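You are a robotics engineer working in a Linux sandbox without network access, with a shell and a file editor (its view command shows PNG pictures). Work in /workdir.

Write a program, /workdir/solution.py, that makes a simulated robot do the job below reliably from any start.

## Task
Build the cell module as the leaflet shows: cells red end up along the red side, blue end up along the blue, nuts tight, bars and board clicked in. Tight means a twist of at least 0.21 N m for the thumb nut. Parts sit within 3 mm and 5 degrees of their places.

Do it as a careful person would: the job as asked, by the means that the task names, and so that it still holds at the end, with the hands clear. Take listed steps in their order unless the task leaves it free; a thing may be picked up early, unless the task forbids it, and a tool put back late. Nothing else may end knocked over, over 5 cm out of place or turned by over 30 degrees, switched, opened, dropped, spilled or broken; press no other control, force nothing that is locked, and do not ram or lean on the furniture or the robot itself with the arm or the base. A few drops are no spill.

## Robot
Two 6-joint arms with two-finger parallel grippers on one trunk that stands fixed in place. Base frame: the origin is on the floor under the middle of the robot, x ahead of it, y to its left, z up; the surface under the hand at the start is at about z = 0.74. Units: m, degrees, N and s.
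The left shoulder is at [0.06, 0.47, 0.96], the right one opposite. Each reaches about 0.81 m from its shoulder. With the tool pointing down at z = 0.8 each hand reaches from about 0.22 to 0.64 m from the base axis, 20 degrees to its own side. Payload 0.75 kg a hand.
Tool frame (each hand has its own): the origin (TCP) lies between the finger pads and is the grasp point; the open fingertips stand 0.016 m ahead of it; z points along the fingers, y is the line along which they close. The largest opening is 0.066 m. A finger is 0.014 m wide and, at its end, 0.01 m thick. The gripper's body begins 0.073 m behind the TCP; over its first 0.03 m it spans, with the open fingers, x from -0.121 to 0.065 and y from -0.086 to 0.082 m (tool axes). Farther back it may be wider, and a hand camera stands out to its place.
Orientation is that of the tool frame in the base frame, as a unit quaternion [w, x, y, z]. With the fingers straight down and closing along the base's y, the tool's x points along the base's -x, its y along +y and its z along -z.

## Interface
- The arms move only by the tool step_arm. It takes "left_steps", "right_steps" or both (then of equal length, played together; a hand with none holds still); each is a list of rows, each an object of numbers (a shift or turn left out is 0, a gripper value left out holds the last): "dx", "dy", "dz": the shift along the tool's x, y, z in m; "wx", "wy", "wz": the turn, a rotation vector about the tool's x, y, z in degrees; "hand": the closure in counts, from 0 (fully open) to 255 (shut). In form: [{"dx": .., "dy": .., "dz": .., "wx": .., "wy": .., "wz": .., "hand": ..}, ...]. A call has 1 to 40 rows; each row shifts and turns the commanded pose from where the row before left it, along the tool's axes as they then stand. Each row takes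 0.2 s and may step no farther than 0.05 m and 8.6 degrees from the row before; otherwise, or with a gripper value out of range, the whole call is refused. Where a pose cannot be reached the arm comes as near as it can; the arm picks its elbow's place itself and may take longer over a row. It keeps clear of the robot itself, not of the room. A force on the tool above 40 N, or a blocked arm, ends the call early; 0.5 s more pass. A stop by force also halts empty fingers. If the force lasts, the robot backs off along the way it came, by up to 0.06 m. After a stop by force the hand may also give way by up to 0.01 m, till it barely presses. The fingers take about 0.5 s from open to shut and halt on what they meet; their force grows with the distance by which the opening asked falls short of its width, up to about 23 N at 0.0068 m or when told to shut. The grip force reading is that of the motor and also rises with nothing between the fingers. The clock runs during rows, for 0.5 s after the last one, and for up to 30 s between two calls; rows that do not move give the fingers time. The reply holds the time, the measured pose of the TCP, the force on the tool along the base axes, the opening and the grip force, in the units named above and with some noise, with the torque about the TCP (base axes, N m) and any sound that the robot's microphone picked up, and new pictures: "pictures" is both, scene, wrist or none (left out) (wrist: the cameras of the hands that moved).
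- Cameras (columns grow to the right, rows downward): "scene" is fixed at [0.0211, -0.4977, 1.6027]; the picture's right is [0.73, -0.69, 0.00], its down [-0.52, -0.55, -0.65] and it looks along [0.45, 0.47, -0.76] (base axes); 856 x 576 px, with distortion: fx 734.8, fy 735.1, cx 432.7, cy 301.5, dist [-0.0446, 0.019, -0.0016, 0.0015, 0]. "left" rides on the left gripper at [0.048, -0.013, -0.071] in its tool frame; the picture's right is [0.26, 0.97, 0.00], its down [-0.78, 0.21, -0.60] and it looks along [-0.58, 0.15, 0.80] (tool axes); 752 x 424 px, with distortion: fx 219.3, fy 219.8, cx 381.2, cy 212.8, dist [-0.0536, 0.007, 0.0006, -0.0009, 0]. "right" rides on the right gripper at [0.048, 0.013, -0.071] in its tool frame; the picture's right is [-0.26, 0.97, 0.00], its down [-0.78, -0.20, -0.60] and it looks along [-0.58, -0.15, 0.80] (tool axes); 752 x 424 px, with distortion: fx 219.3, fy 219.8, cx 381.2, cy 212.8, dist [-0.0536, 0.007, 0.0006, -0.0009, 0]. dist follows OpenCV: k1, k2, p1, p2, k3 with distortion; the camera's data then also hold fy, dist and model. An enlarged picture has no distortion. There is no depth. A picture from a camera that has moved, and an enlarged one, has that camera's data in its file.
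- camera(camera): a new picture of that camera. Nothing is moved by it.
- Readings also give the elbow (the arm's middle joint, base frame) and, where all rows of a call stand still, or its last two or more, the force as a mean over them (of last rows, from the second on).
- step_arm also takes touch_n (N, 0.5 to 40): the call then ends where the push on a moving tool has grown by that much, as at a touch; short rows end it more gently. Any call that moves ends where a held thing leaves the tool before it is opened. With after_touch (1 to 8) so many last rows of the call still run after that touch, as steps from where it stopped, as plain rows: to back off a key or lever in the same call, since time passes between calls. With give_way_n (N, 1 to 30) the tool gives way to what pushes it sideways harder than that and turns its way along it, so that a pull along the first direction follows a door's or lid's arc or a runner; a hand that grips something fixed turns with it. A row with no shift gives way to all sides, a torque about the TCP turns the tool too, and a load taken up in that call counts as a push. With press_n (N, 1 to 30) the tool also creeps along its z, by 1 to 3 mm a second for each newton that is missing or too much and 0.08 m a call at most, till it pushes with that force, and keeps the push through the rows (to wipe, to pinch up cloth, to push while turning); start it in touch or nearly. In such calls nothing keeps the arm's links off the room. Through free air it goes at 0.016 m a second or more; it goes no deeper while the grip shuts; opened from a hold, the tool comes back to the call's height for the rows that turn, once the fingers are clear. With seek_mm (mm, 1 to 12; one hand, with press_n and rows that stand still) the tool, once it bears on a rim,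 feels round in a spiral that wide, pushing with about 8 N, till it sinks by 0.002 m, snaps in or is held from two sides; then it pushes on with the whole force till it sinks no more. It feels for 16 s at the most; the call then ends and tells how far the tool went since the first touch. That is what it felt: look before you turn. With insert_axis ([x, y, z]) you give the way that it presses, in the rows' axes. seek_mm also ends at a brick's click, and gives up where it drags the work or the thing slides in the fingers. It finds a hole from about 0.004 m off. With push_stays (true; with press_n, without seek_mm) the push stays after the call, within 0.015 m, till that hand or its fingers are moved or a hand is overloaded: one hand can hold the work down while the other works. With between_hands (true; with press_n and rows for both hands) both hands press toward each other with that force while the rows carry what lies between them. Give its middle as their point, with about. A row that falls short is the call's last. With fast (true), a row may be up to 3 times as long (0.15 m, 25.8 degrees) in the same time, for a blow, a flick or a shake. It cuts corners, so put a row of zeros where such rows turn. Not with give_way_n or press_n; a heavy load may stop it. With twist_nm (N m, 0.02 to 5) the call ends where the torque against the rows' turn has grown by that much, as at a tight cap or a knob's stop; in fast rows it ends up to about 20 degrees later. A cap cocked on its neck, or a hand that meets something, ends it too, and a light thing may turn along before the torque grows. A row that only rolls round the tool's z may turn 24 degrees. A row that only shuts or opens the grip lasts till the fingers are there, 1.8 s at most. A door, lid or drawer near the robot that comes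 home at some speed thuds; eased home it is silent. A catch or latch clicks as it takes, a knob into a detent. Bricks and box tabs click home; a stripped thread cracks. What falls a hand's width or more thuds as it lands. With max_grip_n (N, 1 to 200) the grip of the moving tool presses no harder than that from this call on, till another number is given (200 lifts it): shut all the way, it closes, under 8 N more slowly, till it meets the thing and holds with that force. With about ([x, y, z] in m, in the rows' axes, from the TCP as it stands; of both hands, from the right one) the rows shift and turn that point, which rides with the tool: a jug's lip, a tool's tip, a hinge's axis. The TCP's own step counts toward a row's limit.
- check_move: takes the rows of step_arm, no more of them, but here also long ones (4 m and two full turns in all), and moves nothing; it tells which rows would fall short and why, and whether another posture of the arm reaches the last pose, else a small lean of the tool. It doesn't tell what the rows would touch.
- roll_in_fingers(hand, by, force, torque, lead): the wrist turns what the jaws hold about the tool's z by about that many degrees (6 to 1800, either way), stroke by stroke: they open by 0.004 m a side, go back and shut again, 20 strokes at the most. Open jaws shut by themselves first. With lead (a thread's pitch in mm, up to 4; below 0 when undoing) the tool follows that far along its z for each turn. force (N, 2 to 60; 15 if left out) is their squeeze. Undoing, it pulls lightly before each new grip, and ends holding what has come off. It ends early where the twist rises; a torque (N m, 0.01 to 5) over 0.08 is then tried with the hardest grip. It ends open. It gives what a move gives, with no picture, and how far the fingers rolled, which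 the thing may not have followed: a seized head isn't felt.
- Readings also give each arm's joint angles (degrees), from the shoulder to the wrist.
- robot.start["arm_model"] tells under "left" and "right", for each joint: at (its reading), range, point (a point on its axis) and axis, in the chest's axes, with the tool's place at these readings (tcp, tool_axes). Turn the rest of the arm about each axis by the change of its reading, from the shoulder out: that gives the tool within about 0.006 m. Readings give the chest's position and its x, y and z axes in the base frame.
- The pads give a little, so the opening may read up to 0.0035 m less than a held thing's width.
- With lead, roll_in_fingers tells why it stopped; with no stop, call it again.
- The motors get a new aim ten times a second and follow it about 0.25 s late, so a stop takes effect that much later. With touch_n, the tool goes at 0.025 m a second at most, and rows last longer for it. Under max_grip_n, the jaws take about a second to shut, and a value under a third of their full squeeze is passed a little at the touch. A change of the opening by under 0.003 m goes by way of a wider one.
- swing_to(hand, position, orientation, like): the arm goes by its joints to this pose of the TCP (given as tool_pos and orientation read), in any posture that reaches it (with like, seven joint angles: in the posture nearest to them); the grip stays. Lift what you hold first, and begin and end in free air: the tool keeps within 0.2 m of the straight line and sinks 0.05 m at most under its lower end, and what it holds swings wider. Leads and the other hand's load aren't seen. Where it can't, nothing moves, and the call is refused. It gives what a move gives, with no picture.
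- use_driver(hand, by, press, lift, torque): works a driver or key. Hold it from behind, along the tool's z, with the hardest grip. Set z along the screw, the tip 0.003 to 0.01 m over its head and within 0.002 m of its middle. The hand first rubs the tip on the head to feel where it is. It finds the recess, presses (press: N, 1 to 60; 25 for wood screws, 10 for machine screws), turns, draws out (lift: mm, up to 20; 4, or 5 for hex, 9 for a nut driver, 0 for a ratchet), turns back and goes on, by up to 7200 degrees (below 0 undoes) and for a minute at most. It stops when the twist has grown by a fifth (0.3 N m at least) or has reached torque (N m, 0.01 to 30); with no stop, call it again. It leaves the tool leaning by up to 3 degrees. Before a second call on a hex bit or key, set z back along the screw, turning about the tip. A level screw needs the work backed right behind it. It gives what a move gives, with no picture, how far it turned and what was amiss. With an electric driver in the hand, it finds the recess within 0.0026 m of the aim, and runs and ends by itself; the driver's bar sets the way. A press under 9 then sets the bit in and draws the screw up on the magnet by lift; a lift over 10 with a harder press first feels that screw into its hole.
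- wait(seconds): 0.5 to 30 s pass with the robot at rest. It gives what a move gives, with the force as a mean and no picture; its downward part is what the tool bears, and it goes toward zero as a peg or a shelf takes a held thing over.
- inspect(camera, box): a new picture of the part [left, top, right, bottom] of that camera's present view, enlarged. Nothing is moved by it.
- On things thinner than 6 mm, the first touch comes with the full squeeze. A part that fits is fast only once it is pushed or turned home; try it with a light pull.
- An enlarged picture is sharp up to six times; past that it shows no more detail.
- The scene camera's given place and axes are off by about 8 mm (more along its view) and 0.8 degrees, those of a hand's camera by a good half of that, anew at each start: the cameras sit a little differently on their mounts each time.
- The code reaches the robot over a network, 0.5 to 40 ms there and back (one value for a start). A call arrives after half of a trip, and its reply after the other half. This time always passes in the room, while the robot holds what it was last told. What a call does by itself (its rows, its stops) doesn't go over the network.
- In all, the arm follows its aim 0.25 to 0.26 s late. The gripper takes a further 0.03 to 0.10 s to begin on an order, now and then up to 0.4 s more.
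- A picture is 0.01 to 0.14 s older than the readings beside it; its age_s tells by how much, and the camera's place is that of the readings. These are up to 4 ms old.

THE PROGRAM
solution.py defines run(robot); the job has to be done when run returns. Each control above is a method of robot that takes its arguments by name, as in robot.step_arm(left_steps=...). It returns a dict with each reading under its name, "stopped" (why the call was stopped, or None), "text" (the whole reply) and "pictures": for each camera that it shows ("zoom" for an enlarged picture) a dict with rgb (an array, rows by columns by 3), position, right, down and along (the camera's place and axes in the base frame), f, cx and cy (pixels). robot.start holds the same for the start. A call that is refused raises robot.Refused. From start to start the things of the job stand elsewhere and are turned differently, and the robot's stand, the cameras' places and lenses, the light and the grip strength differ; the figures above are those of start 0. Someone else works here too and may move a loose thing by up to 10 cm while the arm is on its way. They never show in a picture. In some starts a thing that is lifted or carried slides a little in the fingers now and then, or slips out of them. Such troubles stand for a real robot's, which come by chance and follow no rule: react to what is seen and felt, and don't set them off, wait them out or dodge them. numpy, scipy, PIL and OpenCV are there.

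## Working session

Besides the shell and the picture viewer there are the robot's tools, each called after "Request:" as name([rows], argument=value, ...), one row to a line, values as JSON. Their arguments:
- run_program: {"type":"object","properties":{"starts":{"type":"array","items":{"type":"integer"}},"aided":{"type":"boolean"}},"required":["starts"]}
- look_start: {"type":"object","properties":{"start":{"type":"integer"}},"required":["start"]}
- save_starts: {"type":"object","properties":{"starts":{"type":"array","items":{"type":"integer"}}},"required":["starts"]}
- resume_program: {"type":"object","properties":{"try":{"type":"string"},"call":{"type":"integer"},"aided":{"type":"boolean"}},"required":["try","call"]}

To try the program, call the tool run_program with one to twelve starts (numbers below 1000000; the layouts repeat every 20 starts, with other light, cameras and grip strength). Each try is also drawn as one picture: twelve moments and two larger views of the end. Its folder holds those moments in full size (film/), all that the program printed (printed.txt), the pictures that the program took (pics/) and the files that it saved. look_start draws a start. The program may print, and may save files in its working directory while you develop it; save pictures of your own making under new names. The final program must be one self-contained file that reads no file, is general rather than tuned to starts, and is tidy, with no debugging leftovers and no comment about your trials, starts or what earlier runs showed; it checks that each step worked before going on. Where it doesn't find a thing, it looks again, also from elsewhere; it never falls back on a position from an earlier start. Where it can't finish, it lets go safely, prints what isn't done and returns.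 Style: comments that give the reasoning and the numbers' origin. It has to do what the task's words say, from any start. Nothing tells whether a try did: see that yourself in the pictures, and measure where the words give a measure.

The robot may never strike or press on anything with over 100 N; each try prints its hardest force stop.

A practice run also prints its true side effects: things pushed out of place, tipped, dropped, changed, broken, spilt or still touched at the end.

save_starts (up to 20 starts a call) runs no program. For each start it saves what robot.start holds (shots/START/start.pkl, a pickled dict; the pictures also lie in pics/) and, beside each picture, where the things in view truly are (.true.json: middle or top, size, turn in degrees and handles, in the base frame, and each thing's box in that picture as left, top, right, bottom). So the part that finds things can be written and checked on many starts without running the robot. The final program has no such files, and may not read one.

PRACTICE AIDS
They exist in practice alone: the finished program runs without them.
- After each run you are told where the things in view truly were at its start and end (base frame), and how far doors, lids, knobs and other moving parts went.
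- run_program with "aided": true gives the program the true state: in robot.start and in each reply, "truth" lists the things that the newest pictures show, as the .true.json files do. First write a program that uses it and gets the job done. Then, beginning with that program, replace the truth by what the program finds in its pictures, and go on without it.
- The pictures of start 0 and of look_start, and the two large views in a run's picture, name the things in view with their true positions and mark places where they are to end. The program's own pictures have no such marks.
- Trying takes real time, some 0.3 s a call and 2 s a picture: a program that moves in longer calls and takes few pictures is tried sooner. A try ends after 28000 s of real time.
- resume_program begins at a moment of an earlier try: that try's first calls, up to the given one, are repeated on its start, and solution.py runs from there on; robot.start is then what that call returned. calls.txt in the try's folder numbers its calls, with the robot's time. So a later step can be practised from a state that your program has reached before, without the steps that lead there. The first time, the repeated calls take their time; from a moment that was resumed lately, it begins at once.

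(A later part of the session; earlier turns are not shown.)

```bash
cd /workdir; cat src/p5_map.py src/p6_eye.py
```

```text
# ---------------------------------------------------------------- the map

class Body:
    """Anything that the map places: a pose in its parent's frame, with slots for that pose's error."""

    def __init__(self, parent, local):
        self.parent, self.local, self.slots = parent, local, None

    @property
    def pose(self):
        return self.local if self.parent is None else self.parent.pose @ self.local

    def correct(self, error):
        self.local = nudged(self.local, error)

    def leverage(self):
        """The nudge of this body for an error in each slot of the map."""
        rows, axes = np.zeros((6, Map.SLOTS)), EYE
        if self.parent is not None:
            above = self.parent.pose
            rows, axes = carry(self.pose[:3, 3] - above[:3, 3]) @ self.parent.leverage(), above[:3, :3]
        rows[:, self.slots] = both(axes)
        return rows


class Chain(Body):
    """An arm. Its tool is not where the motors say: each joint is off by a fixed angle and by one
    that grows with the load on it, and the shoulder stands a little shifted and tilted."""

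    # The task gives 2 to 6 degrees for the sum of them at the tool.
    DOUBT = spread(*[1.3 * DEG] * 3, *[2.5 * DEG] * 3, *[6 * MM] * 3, *[0.7 * DEG] * 2, 0.02, 0.02, 0.1, 0.1)

    def __init__(self, shoulder):
        super().__init__(None, np.eye(4))
        self.shoulder, self.errors, self.q = shoulder, np.zeros(15), np.zeros(6)

    def foot(self):
        return pose(turn([*self.errors[9:11], 0]), self.shoulder + self.errors[6:9])

    @staticmethod
    def load(q):
        """The lever of the hand's weight about the four joints that can bear it."""
        links = frames(q)
        return jacobian(links, apply(links[5], (-0.015, 0, 0)))[2, 1:5]

    def offsets(self, q):
        return self.errors[:6] + np.r_[0, self.errors[11:] * self.load(q), 0]

    def tool_at(self, q):
        return self.foot() @ frames(q + self.offsets(q))[-1]

    def angles_for(self, tool):
        q = angles(inv(self.foot()) @ tool)
        return None if np.isnan(q).any() else q - self.offsets(q - self.errors[:6])

    def place(self, q):
        self.q, self.local = q, self.tool_at(q)

    def correct(self, error):
        self.errors = self.errors + error
        self.place(self.q)

    def leverage(self):
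        foot, point = self.foot(), self.local[:3, 3]
        joints = jacobian([foot @ m for m in frames(self.q + self.offsets(self.q))], point)
        rows = np.zeros((6, Map.SLOTS))
        rows[:, self.slots] = np.c_[joints, carry(point - foot[:3, 3])[:, :5], joints[:, 1:5] * self.load(self.q)]
        return rows


class Part(Body, Solid):
    def __init__(self, kind, where):
        super().__init__(None, where)
        self.kind, self.shape = kind, SHAPES[kind]

    def snapshot(self):
        return Solid(self.shape, self.pose)


def flat_doubt(kind, sideways, turned):
    """The doubt of a part that rests on something level."""
    return spread(sideways, sideways, 0.2 * MM, 0.1 * DEG, 0.1 * DEG, turned)


UNSEEN, GONE, DOUBTFUL, THERE = range(4)


class Map:
    """One Kalman filter over both arms' errors, the cameras' mounts and the poses of all parts,
    so that every picture both calibrates the arm and places the parts that it shows."""

    SLOTS = 240
    AREA = np.array([[0.2, -0.64], [0.84, 0.64]])

    def __init__(self):
        self.doubt = np.zeros((self.SLOTS, self.SLOTS))
        self.bodies, self.suspects, self.templates = [], [], {}

    def add(self, body, doubt):
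        taken = [slot for b in self.bodies for slot in b.slots]
        body.slots = np.setdiff1d(np.arange(self.SLOTS), taken)[:len(doubt)]
        self.bodies.append(body)
        self.loosen(body, doubt, keep=0)
        return body

    def remove(self, body):
        self.bodies.remove(body)

    def loosen(self, body, doubt, keep=1.0):
        self.doubt[body.slots] *= keep
        self.doubt[:, body.slots] *= keep
        self.doubt[np.ix_(body.slots, body.slots)] += doubt

    def attach(self, part, parent, local, doubt):
        part.parent, part.local = parent, local
        self.loosen(part, doubt, keep=0)

    def parts(self, kind=None):
        found = [b for b in self.bodies if isinstance(b, Part) and kind in (None, b.kind) and b not in self.suspects]
        return sorted(found, key=lambda part: list(SHAPES).index(part.kind))

    def solids(self, but=()):
        return [part.snapshot() for part in self.parts() if part not in but]

    def between(self, body, camera):
        """Leverage on the pose of a body as a camera sees it."""
        return body.leverage() - carry(body.pose[:3, 3] - camera.pose[:3, 3]) @ camera.leverage()

    def absorb(self, rows, information, evidence):
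        cross = self.doubt @ rows.T
        gain = cross @ inv(np.eye(len(rows)) + information @ rows @ cross)
        error = gain @ evidence
        self.doubt -= gain @ information @ cross.T
        self.doubt = (self.doubt + self.doubt.T) / 2
        for body in self.bodies:
            body.correct(error[body.slots])

    def locate(self, view, part, new=False):
        """Fit one part to the picture and learn from it, if enough of its edges and colours agree.
        Says whether it is THERE, GONE, DOUBTFUL or, with too little of it in view, UNSEEN."""
        solid, rows = part.snapshot(), self.between(part, view.camera)
        others = view.backdrop or self.solids(but=[part])
        if view.scale(solid.middle) > 2 / MM:
            solid.shape = CLOSE_UPS.get(part.kind, part.shape)
        marks = apply(solid.pose, solid.shape.points[solid.shape.tints != HIDDEN][::3])
        screens = [p for p in self.parts() if p is not part and p.kind not in ("rack", "stand")]
        clear = first_hits(screens, view.eye, unit(marks - view.eye))[0] > norm(marks - view.eye, axis=1)
        shown = (view.sees(marks) & clear).mean()
        if shown < (0.15 if not new else 0.6 if solid.shape.radius > 0.08 else 0.75):
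            return UNSEEN
        leeway = spread(*[0.5 * MM] * 3, *[0.3 * DEG] * 3)
        outline, information, evidence = fit(view, solid, rows @ self.doubt @ rows.T + leeway, others)
        if len(outline.points) < FEWEST_EDGES:
            return UNSEEN
        for slip in SIDES * (part.kind in PITCHES and part.parent is None and outline.agreement() < 0.95):
            along = shift(slip * PITCHES[part.kind])
            rival = Solid(solid.shape, part.pose @ along)
            result = fit(view, rival, rows @ self.doubt @ rows.T + leeway, others, guess=solid.pose @ along)
            if len(result[0].points) > 0.7 * len(outline.points) and result[0].agreement() > outline.agreement() + 0.05:
                (outline, information, evidence), solid = result, rival
                part.local = part.local @ along
                self.loosen(part, flat_doubt(part.kind, 5 * MM, DEG))
                break
        agreement, merit = outline.agreement(), Swatches(solid, others, view.eye, 30).merit(view)
        self.report(view, part, outline, agreement, shown, merit)
        strict = new or self.uncertainty(view, part) > 0.012
        if agreement < (0.75 if strict else 0.6) or merit < (0.55 if strict else 0.35):
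            return UNSEEN if shown < 0.5 else GONE if agreement < 0.35 and merit < 0.4 else DOUBTFUL
        # The shapes are right to about 0.15 mm, which limits how well their size tells their distance.
        ray = solid.middle - view.eye
        blur = spread(*[0.1 * MM] * 3, *[0.15 * MM / solid.shape.radius] * 3)
        blur[:3, :3] += np.outer(ray, ray) * (0.2 * MM / solid.shape.radius) ** 2
        softer = inv(np.eye(6) + information @ blur * (400 if part.kind == "leaflet" else 1))
        self.absorb(rows, softer @ information, softer @ evidence)
        view.pose = view.camera.pose
        return THERE

    def report(self, *args):
        pass

    def uncertainty(self, view, part):
        rows = self.between(part, view.camera)[:2]
        return np.sqrt(np.trace(rows @ self.doubt @ rows.T))

    def template(self, kind, way, towards):
        """Swatches of a resting part, for the nearest of a few directions from which it may be seen."""
        key = (kind, way, *towards)
        if key not in self.templates:
            solid = Solid(SHAPES[kind], RESTS[kind][way][0])
            eye = solid.middle + 0.4 * rz(towards[0] * 30 * DEG) @ ry(towards[1] * 15 * DEG) @ UP
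            # A cell may stand in the rack, and the board in its stand, which hide their feet.
            housed = way == 0 and kind in ("cell", "board")
            cover = [Solid(COLLAR, shift())] if housed else []
            self.templates[key] = Swatches(solid, cover, eye, 36 if kind == "rack" else 16, ground=not housed)
        return self.templates[key]

    def guesses(self, view, kind, way):
        """Poses at which the picture has the colours of this kind of part, the best first."""
        rest, colour, key = RESTS[kind][way]
        key = apply(rest, np.array(key) * MM)
        upright = kind in ROUND and abs(rest[2, 2]) > 0.9
        step = (8 if kind == "rack" else 2 if upright else 4) * MM
        spots = np.stack(np.meshgrid(*(np.arange(a, b, step) for a, b in self.AREA.T), TABLE + key[2]), -1)
        spots = spots[view.sees(spots)]
        blur = min(step, 3 * MM) * 0.8 * view.f / (view.eye[2] - TABLE)
        spots = spots[view.rate(spots, colour, blur) > 0.45]
        depth, behind = first_hits(self.solids(), view.eye, unit(spots - view.eye))
        spots = spots[(depth > norm(spots - view.eye, axis=1) + 4 * MM) & (behind != colour) & (behind != HIDDEN)]
        to = unit(view.eye - spots)
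        bins = np.rint(np.c_[np.arctan2(to[:, 1], to[:, 0]) / (30 * DEG), np.arccos(to[:, 2]) / (15 * DEG)])
        found = []
        for azimuth, slant in np.unique(bins, axis=0):
            here = spots[(bins == (azimuth, slant)).all(1)]
            for yaw in np.arange(0, 360, 360 if upright else 6):
                swatches, axes = self.template(kind, way, (round(azimuth - yaw / 30) % 12, slant)), rz(yaw * DEG)
                if colour not in swatches.colours:
                    continue
                points = here[:, None] + (swatches.points - key) @ axes.T
                scores = swatches.score(view.rate(points, swatches.colours, blur))
                found += [(scores[i], pose(axes, here[i] - axes @ key) @ rest)
                          for i in np.argsort(-scores)[:400 if upright else 4] if scores[i] > 0.45]
        kept = []
        for score, where in sorted(found, key=lambda guess: -guess[0]):
            middle = apply(where, SHAPES[kind].middle)
            if all(norm(middle - other) > 0.018 for other in kept):
                kept.append(middle)
                yield score, where

    def discover(self, view, kind, fallen, unsettled):
        """Add the parts of this kind that the picture shows and the map lacks."""
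        for way in range(len(RESTS[kind]) if fallen else min(len(RESTS[kind]), 1)):
            failures = 0
            for score, where in self.guesses(view, kind, way) if self.lacks(kind) else ():
                where = self.raised(kind, where, view)
                middle = apply(where, SHAPES[kind].middle)[None]
                if any(p.distance(middle)[0] < (0.04 if p in unsettled and p.kind == kind else 4 * MM)
                       for p in self.parts() if p.kind not in ("rack", "stand")):
                    continue
                part = self.add(Part(kind, where), flat_doubt(kind, 5 * MM, 4 * DEG))
                part.score = score
                self.tie(part, view)
                new = [part]
                if kind == "board" and way == 0 and self.lacks("stand"):
                    new.append(self.add(Part("stand", shift(z=-6 * MM)), flat_doubt("stand", MM, DEG)))
                    new[1].parent = part
                if self.locate(view, part, new=True) == THERE:
                    for other in new[1:]:
                        self.rebase(other, None)
                else:
                    failures += 1
                    for body in new:
                        self.remove(body)
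                if failures > 4 or not self.lacks(kind):
                    break

    def lacks(self, kind):
        return COUNTS[kind] - len(self.parts(kind))

    def rebase(self, part, parent):
        """Let a part ride with another parent, staying where it is and as well known as it is."""
        rows, where = part.leverage(), part.pose
        if parent is not None:
            rows = both(parent.pose[:3, :3].T) @ self.between(part, parent)
            where = inv(parent.pose) @ where
        part.parent, part.local = parent, where
        self.derive(part, rows, 0)

    def derive(self, part, rows, own):
        cross = rows @ self.doubt
        self.doubt[part.slots], self.doubt[:, part.slots] = cross, cross.T
        self.doubt[np.ix_(part.slots, part.slots)] = own + cross @ rows.T

    def tie(self, part, view):
        """A new part was placed through the camera, so it shares the camera's errors on the table."""
        ray = part.pose[:3, 3] - view.eye
        onto = np.zeros((6, 6))
        onto[:3, :3], onto[5, 5] = EYE - np.outer(ray, UP) / ray[2], 1
        self.derive(part, onto @ carry(ray) @ view.camera.leverage(), self.doubt[np.ix_(part.slots, part.slots)])

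    def raised(self, kind, where, view):
        """A cell that stands in the rack stands on its floor."""
        for rack in self.parts("rack") if kind == "cell" else ():
            if rack.distance(where[None, :3, 3])[0] < 2 * MM:
                ray = apply(where, (0, 0, CELL_LENGTH)) - view.eye
                return shift(*ray * RACK_FLOOR / ray[2]) @ where
        return where

    def study(self, view, fallen=False):
        """Check the known parts against a picture, large and unlike ones first, drop the loose ones
        that are gone, and add new ones. Returns the parts that it confirmed."""
        verdicts, tried = {}, {}
        for part in 2 * self.parts():
            unsure = self.uncertainty(view, part)
            # While the camera is unsure by a good part of the cells' spacing, one could pass for another.
            vague = unsure > 0.012 and part.kind in ("cell", "stand")
            if not (vague or verdicts.get(part) == THERE or unsure > 0.6 * tried.get(part, np.inf)):
                verdicts[part], tried[part] = self.locate(view, part), unsure
        known = self.parts()
        unsettled = [part for part in known if self.uncertainty(view, part) > 0.008]
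        # A part that doesn't fit stands aside, so that it can be found anew if it was shifted or misread.
        self.suspects = [part for part in known if verdicts.get(part) in (GONE, DOUBTFUL) and part.parent is None
                         and not any(other.parent is part for other in known)
                         and (part.kind not in ROUND or part not in unsettled)][:8]
        for kind in RESTS:
            self.discover(view, kind, fallen, unsettled)
        new = [part for part in self.parts() if part not in known]
        while self.suspects:
            part = self.suspects.pop()
            replaced = any(p.kind == part.kind and norm(p.middle - part.middle) < 0.02 for p in new)
            if replaced or self.lacks(part.kind) < 0 or verdicts[part] == GONE and part not in unsettled:
                self.remove(part)
        return new + [part for part in known if verdicts.get(part) == THERE]


# ---------------------------------------------------------------- an arm as the map knows it

def pose_in(reply, side):
    return pose(Rotation.from_quat(np.roll(reply[side + "_orientation"], -1)).as_matrix(), reply[side + "_tool_pos"])


def camera_in(picture):
    axes = np.array([picture[k] for k in ("right", "down", "along")]).T
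    return pose(Rotation.from_matrix(axes).as_matrix(), picture["position"])


class Limb:
    """Where an arm's tool and camera truly are, and what its camera shows."""

    # What the arm's model leaves unexplained; it changes as the posture does.
    SLACK = spread(*[0.6 * MM] * 3, *[0.15 * DEG] * 3)

    def __init__(self, start, world, side):
        self.world, self.side, self.other, self.offering = world, side, None, False
        self.shoulder = np.add(start["chest position"], start["arm_model"][side]["point"][1])
        self.chain = world.add(Chain(self.shoulder), Chain.DOUBT)
        self.tool = world.add(Body(self.chain, np.eye(4)), self.SLACK)
        self.mount = inv(pose_in(start, side)) @ camera_in(start["pictures"][side])
        self.camera = world.add(Body(self.tool, self.mount), spread(*[4 * MM] * 3, *[0.4 * DEG] * 3))
        self.opening, self.wood = start[side + "_grip_width"], np.array([190, 172, 145], np.float32)
        self.follow(pose_in(start, side))

    def follow(self, reading):
        """Take over a tool pose as the motors read it."""
        q = angles(shift(*-self.shoulder) @ reading)
        keep = 0.95 * np.exp(-norm(q - self.chain.q) / 0.8)
        self.chain.place(q)
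        self.tool.local = nudged(np.eye(4), keep * gap(self.tool.local, np.eye(4)))
        self.world.loosen(self.tool, (1 - keep ** 2) * self.SLACK, keep)

    def view_of(self, picture):
        """A picture of this hand's camera, placed by the readings that came with it."""
        self.follow(camera_in(picture) @ inv(self.mount))
        view = View(picture, self.camera)
        self.hide_hands(view)
        self.wood = view.balance(self.wood)
        return view

    def hide_hands(self, view):
        view.free[:] = 1
        for hull in finger_hulls(self.opening, 2 * MM):
            view.mask(apply(self.tool.pose, hull))
        # A hand that offers a cell lies behind it, and is as dull in colour as the room.
        if self.other.offering:
            view.backdrop = [Solid(BACKDROP, view.pose @ shift(z=view.depth(self.other.tool.pose[:3, 3]) + 0.05))]
        for hull in finger_hulls(self.other.opening, 2 * MM) + [HAND_BODY] * (not self.other.offering):
            corners = apply(self.other.tool.pose, hull)
            if view.depth(corners).min() > 0.01:
                view.mask(corners)

    def find_mount(self, view):
        """Learn how the camera sits on the hand from where it sees the open fingertips."""
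        view.free[:] = 1
        rows = self.world.between(self.tool, self.camera)
        doubt = rows @ self.world.doubt @ rows.T
        solid = Solid(None, self.tool.pose)
        outline, information, evidence = fit(view, solid, doubt, [], FingerOutline)
        self.world.report(view, None, outline, outline.agreement(), 1, 1)
        if outline.agreement() > 0.6:
            softer = inv(np.eye(6) + information @ spread(*[0.4 * MM] * 3, *[2 * DEG] * 3))
            self.world.absorb(rows, softer @ information, softer @ evidence)
            view.pose = self.camera.pose
        self.hide_hands(view)
```

```bash
cd /workdir; cat src/p7_arm.py src/p8_plan.py
```

```text
# ---------------------------------------------------------------- moving an arm

# The TCP's height for long moves: a cell in the fingers then clears the finished module by 0.02 m.
TRAVEL = TABLE + 0.21


class Trouble(Exception):
    """A step didn't go as planned; the caller may try again."""


def blend(a, b, t):
    return nudged(a, t * gap(b, a))


def hand_pose(place, azimuth, tilt=0.0, roll=0.0):
    """The tool pointing down at a place, its tip swung out towards the azimuth by the tilt."""
    return pose(rz(azimuth) @ ry(-tilt) @ DOWN @ rz(roll), place)


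def lowest(tools):
    """How far down the hand and a cell in its fingers reach, for each tool pose."""
    return (tools[..., 2, :3] @ np.array(HAND_BODY + [(0, 0, 0.065)]).T).min(-1) + tools[..., 2, 3]


def counts(width):
    return int(np.clip(round(255 * (1 - width / WIDEST)), 0, 255))


class Arm(Limb):
    """Moves the true tool, allowing for the arm's errors and for its joints' friction."""

    # A moving joint trails its command by a bias and a friction band. These first guesses come
    # from stepping each joint to and fro; every move then refines them.
    BIAS = np.array([0, -0.4, -0.1, 0, 0.15, -0.05]) * DEG
    BAND = np.array([0.15, 0.7, 0.55, 0.25, 0.3, 0.28]) * DEG
    # N m per radian, from the torque that the readings show for a joint's lag.
    STIFFNESS = np.array([43, 265, 227, 10, 37, 10.4])
    # Joint ranges from arm_model with a reserve; the elbow is kept off its stretch, where it is vague.
    LOWEST = np.array([-165, -95, 26, -160, 12, -165]) * DEG
    HIGHEST = np.array([165, 68.5, 170, 160, 121, 165]) * DEG

    def __init__(self, robot, world, side):
        super().__init__(robot.start, world, side)
        self.robot, self.reply = robot, robot.start
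        self.command, self.astray = pose_in(robot.start, side), True
        self.friction = np.c_[self.BIAS, self.BAND]
        self.friction_doubt = np.tile(spread(0.3 * DEG, 0.1 * DEG), (6, 1, 1))
        self.heading = np.zeros(6)
        self.held, self.grasp, self.inverted, self.parked = None, None, False, False

    def strain(self, tools):
        """For true tool poses, a cost that grows as the elbow nears its stretch and the other joints
        their limits; inf beyond them."""
        q = angles(inv(self.chain.foot()) @ tools) - self.chain.errors[:6]
        room = np.minimum(q - self.LOWEST, self.HIGHEST - q) / DEG
        cost = np.square(np.maximum(1 - room / [20, 12, 25, 40, 20, 20], 0)) @ [1, 1, 3, 2, 2, 1]
        return np.where((room > 0).all(-1), cost + 0.1 * q[..., 5] ** 2, np.inf)

    def solve(self, tool):
        q = self.chain.angles_for(tool @ inv(self.tool.local))
        if q is None:
            raise Trouble(f"the {self.side} arm can't reach a pose on its way")
        return q

    def commanded(self):
        q = angles(shift(*-self.shoulder) @ self.command)
        return self.chain.q if np.isnan(q).any() else q

    def hear(self, reply):
        self.reply = reply
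        for arm in (self, self.other):
            arm.opening = reply[arm.side + "_grip_width"]
            arm.follow(pose_in(reply, arm.side))
        return reply

    def lose_command(self):
        """After a stop, or a call that steers itself, the command is only known to be near the tool."""
        self.command = pose_in(self.reply, self.side)
        self.astray = "pose is now the measured one" not in self.reply["text"]
        self.heading[:] = 0

    def send(self, commands, hand=None):
        """Play a list of joint commands as rows."""
        rows = []
        for q in commands:
            target = shift(*self.shoulder) @ frames(q)[-1]
            step = gap(target, self.command)
            # A row may go 0.05 m and 8.6 degrees.
            for left in range(int(max(norm(step[:3]) / 0.048, norm(step[3:]) / (8.3 * DEG))) + 1, 0, -1):
                then = blend(self.command, target, 1 / left)
                row = gap(inv(self.command) @ then, np.eye(4)) / [1, 1, 1, DEG, DEG, DEG]
                rows.append(dict(zip(("dx", "dy", "dz", "wx", "wy", "wz"), row.tolist())))
                self.command = then
        if hand is not None:
            rows[0]["hand"] = counts(hand)
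        for k in range(0, len(rows), 40):
            self.hear(self.robot.step_arm(**{self.side + "_steps": rows[k:k + 40]}))
            if self.reply["stopped"]:
                self.lose_command()
                raise Trouble(f"the {self.side} arm was stopped: {self.reply['stopped']}")

    def trace(self, path, hand=None, free=True):
        """Go through joint readings, leading each joint by its friction in the way that it turns."""
        begin = before = self.chain.q
        lead, commands = self.commanded() - before, []
        for q in path:
            turning = np.abs(q - before) > 0.04 * DEG
            self.heading = np.where(turning, np.sign(q - before), self.heading)
            lead = np.where(turning, self.friction[:, 0] + self.friction[:, 1] * self.heading, lead)
            before = np.where(turning, q, before)
            commands.append(before + lead)
        self.send(commands, hand)
        if free:
            self.learn_friction(np.abs(before - begin) > 0, norm(before - begin))

    def learn_friction(self, turned, travel):
        trail = self.commanded() - self.chain.q
        self.friction_doubt[:, 0, 0] += (0.05 * DEG) ** 2 + (0.005 * travel) ** 2
        for j in np.flatnonzero(turned):
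            row, doubt = np.array([1, self.heading[j]]), self.friction_doubt[j]
            gain = doubt @ row / (row @ doubt @ row + (0.15 * DEG) ** 2)
            self.friction[j] += gain * np.clip(trail[j] - row @ self.friction[j], -DEG, DEG)
            doubt -= np.outer(gain, row @ doubt)

    @staticmethod
    def eased(step, pace):
        """Fractions of a way at pace metres (or 200 times as many degrees) a row, slow at both ends."""
        rows = int(1.25 * max(norm(step[:3]) / pace, norm(step[3:]) / (200 * pace * DEG))) + 1
        speed = np.minimum(np.minimum(np.arange(rows), np.arange(rows)[::-1]) + 1, 3)
        return np.cumsum(speed) / speed.sum()

    def glide(self, target, pace=0.015, hand=None, free=True):
        """A straight move of the true tool."""
        here = self.tool.pose
        self.trace([self.solve(blend(here, target, t)) for t in self.eased(gap(target, here), pace)], hand, free)

    def regain_command(self):
        """swing_to is the one call that sets the command outright; it needs free air."""
        if self.astray:
            here = self.reply
            self.command = pose_in(here, self.side)
            self.hear(self.robot.swing_to(hand=self.side, position=here[self.side + "_tool_pos"],
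                                          orientation=here[self.side + "_orientation"],
                                          like=here[self.side + "_joint angles"]))
            self.astray = False

    def swing(self, target, hand=None):
        """A long move by the joints, which neither dips below its ends nor bulges towards the leaflet."""
        self.regain_command()
        begin, end = self.chain.q, self.solve(target)
        swept = max(np.abs(end - begin).max(), norm(gap(target, self.tool.pose)[3:]))
        floor = min(lowest(self.tool.pose), lowest(target), TABLE + 0.16)
        front = max(self.tool.pose[0, 3], target[0, 3], 0.62)
        path = []
        for t in self.eased(np.r_[0.5 * norm((end - begin)[:3]), 0, 0, swept], 0.035):
            q = begin + t * (end - begin)
            tool = self.chain.tool_at(q)
            kept = self.chain.angles_for(shift(min(front - tool[0, 3], 0), 0, max(floor - lowest(tool), 0)) @ tool)
            path.append(q if kept is None or t > 0.999 else kept)
        self.trace(path, hand)

    def lifted(self, tool, rise):
        """The pose so much higher, its tip swung outwards as far as reaching it takes."""
        tool = shift(z=rise) @ tool
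        sideways = unit(np.cross(tool[:3, 3] - self.shoulder, UP))
        for swung in np.arange(0, 40, 2) * DEG:
            for back in (0, 0.02, 0.04) if swung > 30 * DEG else (0,):
                there = nudged(tool, np.r_[back * np.cross(sideways, UP), swung * sideways])
                if self.strain(there) < np.inf:
                    return there
        return tool

    def rise(self):
        if self.tool.pose[2, 3] < TRAVEL - 0.02:
            if self.astray:
                self.glide(self.lifted(self.tool.pose, 0.035), pace=0.008, free=False)
                self.regain_command()
            self.descend(self.tool.pose, TRAVEL - self.tool.pose[2, 3], 0, pace=0.02)

    def descend(self, base, to, start, pace=0.012, hand=None):
        """Go straight down or up over a pose, between two heights above it."""
        shares = self.eased(np.r_[to - start, np.zeros(5)], pace)
        offset = gap(self.tool.pose, self.lifted(base, start))
        self.trace([self.solve(nudged(self.lifted(base, start + t * (to - start)), offset * max(1 - 2 * t, 0)))
                    for t in shares], hand)

    def travel(self, base, to, hand=None):
        """Over everything on the table to a height above a pose."""
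        self.other.park()
        self.rise()
        top = max(TRAVEL - base[2, 3], to)
        self.parked = False
        self.swing(self.lifted(base, top), hand)
        if top > to:
            self.descend(base, to, top, pace=0.02)

    def park(self):
        if not self.parked:
            self.rise()
            side = np.sign(self.shoulder[1])
            self.swing(hand_pose((0.27, 0.42 * side, TABLE + 0.28), -0.2 * side))
            self.parked = True

    def grip(self, width):
        self.hear(self.robot.step_arm(**{self.side + "_steps": [{"hand": counts(width)}]}))
        if self.reply["stopped"]:
            self.lose_command()

    def grips(self, width):
        """The pads give, so the opening reads about 1 mm less than what lies between them."""
        return abs(self.opening - width + MM) < 3 * MM

    def step_note(self, goal):
        pass

    def height_over(self, base):
        return self.tool.pose[2, 3] - base[2, 3]

    def push(self, base, force):
        """Press the fingertips straight down, over a pose. The joints are springs, so each is
        commanded on by its share of the torque; a lower pose alone would also shove sideways."""
        links = [self.chain.foot() @ m for m in frames(self.chain.q + self.chain.offsets(self.chain.q))]
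        give = -force * jacobian(links, apply(self.tool.pose, PINCH))[2] / self.STIFFNESS
        self.heading = np.where(np.abs(give) > 0.1 * DEG, np.sign(give), self.heading)
        lead = self.friction[:, 0] + self.friction[:, 1] * self.heading
        end = self.solve(shift(z=self.height_over(base)) @ base) + lead + give
        self.send(np.linspace(self.commanded(), end, 2 + int(force / 2.5))[1:])

    def relax(self):
        """Take the tension out of the joints, so that the hand stays put when the fingers open."""
        self.heading[:] = 0
        self.send([self.chain.q + self.friction[:, 0]])

    def sink(self, base, force, rim=0.0):
        """Lower the tool towards a pose in short steps, till it bears on something and a push takes it
        no farther; nothing is expected above the rim. The force reading is mostly friction, so the
        touch is told by the tool's falling behind. Returns the height over the pose at which it rests."""
        goal = self.height_over(base)
        for _ in range(30):
            goal -= 3 * MM
            self.trace([self.solve(shift(z=goal) @ base)], free=goal > rim + 3 * MM)
            height = self.height_over(base)
            self.step_note(goal)
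            if height - goal > 3 * MM:
                self.push(base, force)
                goal = self.height_over(base)
                if goal > height - 2.5 * MM:
                    break
            elif height < -8 * MM:
                break
        return self.height_over(base)

    def picture(self, box):
        return self.robot.inspect(camera=self.side, box=[int(v) for v in box])["pictures"]["zoom"]

    def viewpoint(self, spot, distance, roll):
        """The least tilted tool pose from which the camera has the spot in the middle of what it sees
        past the fingers, or None."""
        back = shift(*-apply(self.mount, distance * unit(np.array([0, -0.42, 1]))))
        for tilt in np.arange(-10, 50, 5) * DEG:
            tool = hand_pose(spot, np.arctan2(*(spot - self.shoulder)[1::-1]), tilt, roll) @ back
            if self.strain(tool) < 1.2:
                return tool


# ---------------------------------------------------------------- choosing how to hold a part

# The pads press hardest midway between the TCP and the fingertips.
PINCH = np.array([FINGER_X / 2, 0, 8 * MM])

FLIP = pose(rx(np.pi), (0, 0, CELL_LENGTH))
# From this far back the taker sees the whole of a part that it is offered.
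STANDOFF = 0.07


def hold(width, reach, closing=0, side=0, cost=0):
    """A way to hold a part, in mm and degrees: its width there, the point down to which the fingertips
    reach, the turn of the line of closing from the part's y, and the turn about the part's x from above
    to the side from which the hand comes."""
    return width * MM, pose(rx(side * DEG) @ rz(closing * DEG), np.multiply(reach, MM)), cost


# Fingers that close along a bar have its back under them when they press it in.
BAR_HOLDS = [hold(12.8, (0, 0, 12.2), a, cost=1.5 * np.cos(a * DEG) ** 2) for a in range(0, 180, 30)]
# The later holds of each kind are for a part that has fallen over, and leave room for the other hand.
HOLDS = {
    "cell": [hold(21, (0, 0, 48)), hold(21, (0, 0, 22), side=180)],
    "strip": [hold(25, (0, 0, 22)), hold(25, (18, 0, 24), cost=6), hold(44, (12, 6, 22), side=90)],
    "top": [hold(13.6, (0, 0, 20)), hold(50, (0, 0, 16), 90)],
    "nut": [hold(30.4, (0, 0, 6.5)), hold(30.4, (0, 0, 16), side=180)],
    "red bar": BAR_HOLDS + [hold(10.4, (30, 5, 5.2), side=90)],
    "blue bar": BAR_HOLDS + [hold(10.4, (30, 5, 5.2), side=90)],
    "board": [hold(7.4, (0, 0, 18)), hold(40, (0, 0, 18), 90), hold(40, (0, 3, 8), 90, side=90)],
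}


def alike(kind):
    """The turns about its upright axis that leave a part looking the same."""
    return [pose(rz(a * DEG)) for a in range(0, 360, {"top": 360, "cell": 10, "nut": 10}.get(kind, 180))]


@functools.cache
def hand_shape(opening_mm):
    """The gripper in boxes, from the task's figures and the finger wedges in the pictures."""
    rail, camera, mount = (-30, 34, -86, 86, -160, -73), (34, 68, -28, 28, -95, -62), (-125, -30, -36, 36, -160, -85)
    boxes, x = [(BLACK, *box) for box in (rail, camera, mount)], FINGER_X / MM
    for s in SIDES:
        y = s * opening_mm / 2
        boxes += [(BLACK, x - 8.5, x + 7.5, y, y + s * 10, -8, 16)]
        boxes += [(BLACK, x - 14, x + 14, y, y + s * 18, -28, -8), (BLACK, x - 22, x + 28, y, y + s * 36, -73, -28)]
    return Shape(boxes)


def clearance(solid, obstacles, enough=0.015):
    """The least distance of a solid from the table and the obstacles, up to enough."""
    points = apply(solid.pose, solid.shape.points)
    least = enough
    for other in obstacles:
        near = points[norm(points - other.middle, axis=1) < other.shape.radius + least]
        if len(near) or norm(other.middle - solid.middle) < solid.shape.radius:
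            least = min(least, other.distance(near).min(initial=least),
                        solid.distance(apply(other.pose, other.shape.skin)).min())
        if least == 0:
            break
    return least


class Grasp:
    """The tool's pose in a part's frame for one hold, tilted about the line of closing to reach farther."""

    def __init__(self, kind, width, frame, cost, tilt):
        self.kind, self.width, self.tilt = kind, width, tilt
        axes = frame[:3, :3] @ ry(-tilt * DEG) @ DOWN
        # The fingertip's lower corner, 8 mm ahead of the pinch and 7 mm beside it, sets the height.
        self.pinch = apply(frame, (8 * abs(np.cos(tilt * DEG)) + 7 * abs(np.sin(tilt * DEG))) * MM * UP)
        # A nut is held on the wrist's axis, about which it will be turned.
        self.local = pose(axes, self.pinch - axes @ (PINCH * (kind != "nut", 1, 1)))
        self.cost = min((tilt / (22 if tilt > 0 else 14)) ** 2, 6 + abs(tilt) / 50) + 0.5 * (tilt != 0)
        # At its seat a part goes in best from straight above, and a nut in no other way.
        self.seating = np.inf if tilt and kind == "nut" else cost + (tilt / 20) ** 2

    def skews(self):
        """Costs and turns by which the jaws may meet the part askew; they square it up as they shut."""
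        yield 0, np.eye(4)
        leans = {"strip": (0, -10, 10), "board": (0,)}.get(self.kind, ())
        for yaw, lean in itertools.product((0, -7, 7, -14, 14, -21, 21), leans):
            if yaw or lean:
                askew = shift(*self.pinch) @ pose(rz(yaw * DEG) @ rx(lean * DEG)) @ shift(*-self.pinch)
                yield 1 + (yaw / (13 if self.kind == "strip" else 5)) ** 2 + (lean / 5) ** 2, askew

    def opening(self, tool, where, picking):
        """How wide the jaws open to take the part, with more room if askew, or to let it go."""
        askew = 0 if self.kind in ROUND else norm(np.cross(tool[:3, 1], where[:3, :3] @ self.local[:3, 1]))
        return min(self.width + (13 * MM + 0.05 * askew if picking else 5.5 * MM), WIDEST)


@functools.cache
def grasps(kind):
    tilts = [0, 8, 16, 24, 32, 40, 46, 52, 58, -8, -16, -24, -32] + [74, 90, -90] * (kind in ROUND)
    return [Grasp(kind, width, frame @ pose(rz(half)), cost, tilt) for width, frame, cost in HOLDS[kind]
            for half in (0, np.pi)[:1 + (kind not in ROUND)] for tilt in tilts]


@functools.cache
def approaches(kind, picking):
    """For each grasp of a kind, the tool's poses in the part's frame, with what each costs."""
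    ways = [[(cost, same @ skew @ grasp.local) for same in alike(kind) for cost, skew in grasp.skews()
             if picking or not cost] for grasp in grasps(kind)]
    return np.array([[cost for cost, _ in row] for row in ways]), np.array([[m for _, m in row] for row in ways])


class Station:
    """A pose at which a part is taken or left, and how well each arm and grasp can do that there."""

    def __init__(self, kind, where, obstacles, rise=0.03, picking=False, seating=False):
        self.kind, self.where, self.obstacles, self.rise, self.picking = kind, where, obstacles, rise, picking
        self.extra, local = approaches(kind, picking)
        if seating:
            self.extra = self.extra + [[grasp.seating] for grasp in grasps(kind)]
        self.tools = where @ local
        self.downward = self.tools[..., 2, 2] < -0.5
        self.strains, self.found = {}, {}

    def costs(self, arm):
        """The cost of each grasp and way, as far as the arm's joints go."""
        if arm not in self.strains:
            tools, strains = self.tools[self.downward], np.full(self.downward.shape, np.inf)
            strains[self.downward] = np.maximum(arm.strain(tools), arm.strain(shift(z=self.rise) @ tools))
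            self.strains[arm] = self.extra + strains
        return self.strains[arm]

    def bounds(self, arm):
        return self.costs(arm).min(1)

    def best(self, arm, grasp):
        """Cost and tool pose of the best way with this grasp, with the room round the hand counted in."""
        if (arm, grasp) not in self.found:
            g, best = grasps(self.kind).index(grasp), (np.inf, None)
            for k in np.argsort(self.costs(arm)[g]):
                cost, tool = self.costs(arm)[g, k], self.tools[g, k]
                if cost >= best[0]:
                    break
                hand = Solid(hand_shape(round(grasp.opening(tool, self.where, self.picking) / MM)), tool)
                # The table's height is known better than the parts' places, so its room counts double.
                over = apply(tool, hand.shape.points)[:, 2].min() - TABLE
                room = min(clearance(hand, self.obstacles), 2 * over + 2 * MM)
                cost += 2 * (1 - room / 0.015) ** 2 + 8 * max(1 - room / (3 * MM), 0)
                if room > 0.5 * MM and cost < best[0]:
                    best = (cost, tool)
            self.found[arm, grasp] = best
        return self.found[arm, grasp]


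def choices(arms, stations, only):
    """Each arm and grasp (or only one grasp) with the least that it can cost to serve all these stations."""
    return [(grasp.cost + bound, arm, grasp) for arm in arms
            for grasp, bound in zip(grasps(stations[0].kind), sum(station.bounds(arm) for station in stations))
            if only in (None, grasp)]


def least(arms, stations, only=None):
    return min(choice[0] for choice in choices(arms, stations, only))


def choose(arms, stations, only=None):
    """Cost, arm and grasp of the best way to serve all these stations with one grasp."""
    best = (np.inf, None, None)
    for bound, arm, grasp in sorted(choices(arms, stations, only), key=first):
        if bound >= best[0]:
            break
        cost = grasp.cost + sum(station.best(arm, grasp)[0] for station in stations)
        if cost < best[0]:
            best = (cost, arm, grasp)
    return best


@functools.cache
def passes(giving, taking):
    """The taker's tool poses, in the giver's tool frame, in which both hands fit on one part."""
    giver = [Solid(hand_shape(round(giving.width / MM) + spare), np.eye(4)) for spare in (0, 8)]
    taker = hand_shape(round(taking.width / MM) + 12)
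    tools = [inv(giving.local) @ same @ taking.local for same in alike(giving.kind)[::1 + (giving.kind in ROUND)]]
    return [tool for tool in tools if norm(apply(tool, PINCH) - PINCH) > 0.02 or abs(tool[1, 1]) < 0.3
            if all(clearance(Solid(taker, tool @ shift(z=-back)), giver) > 3 * MM for back in (0, 0.03))]


def meeting(giver, grasp):
    """Cost, giver's tool pose and taker's pose relative to it for passing a part above the module:
    each hand comes from its own side, and the taker's camera looks down past the giver's fingers."""
    side, best = np.sign(giver.shoulder[1]), (np.inf, None, None)
    ways = np.array([hand_pose((0, 0, 0), -side * azimuth * DEG, tilt * DEG, roll * DEG)
                     for azimuth in range(50, 131, 20) for tilt in range(30, 121, 15) for roll in range(0, 360, 30)])
    gives = np.concatenate([shift(x, y * side, TABLE + z) @ ways
                            for x in (0.32, 0.38, 0.44) for y in (-0.03, 0.03, 0.09) for z in (0.28, 0.34)])
    giving = np.where(lowest(gives) > TABLE + 0.15, giver.strain(gives), np.inf)
    gives, giving = gives[giving < 2], giving[giving < 2]
    for way in passes(giver.grasp, grasp):
        takes = gives @ way
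        costs = giving + np.maximum(giver.other.strain(takes), giver.other.strain(takes @ shift(z=-STANDOFF)))
        costs += way[1, 0] ** 2 + 1 - takes[:, 2, 0]
        costs[(lowest(takes) < TABLE + 0.15) | (side * takes[:, 1, 2] < 0.3)] = np.inf
        best = min(best, (costs.min(), gives[costs.argmin()], way), key=first)
    return best
```

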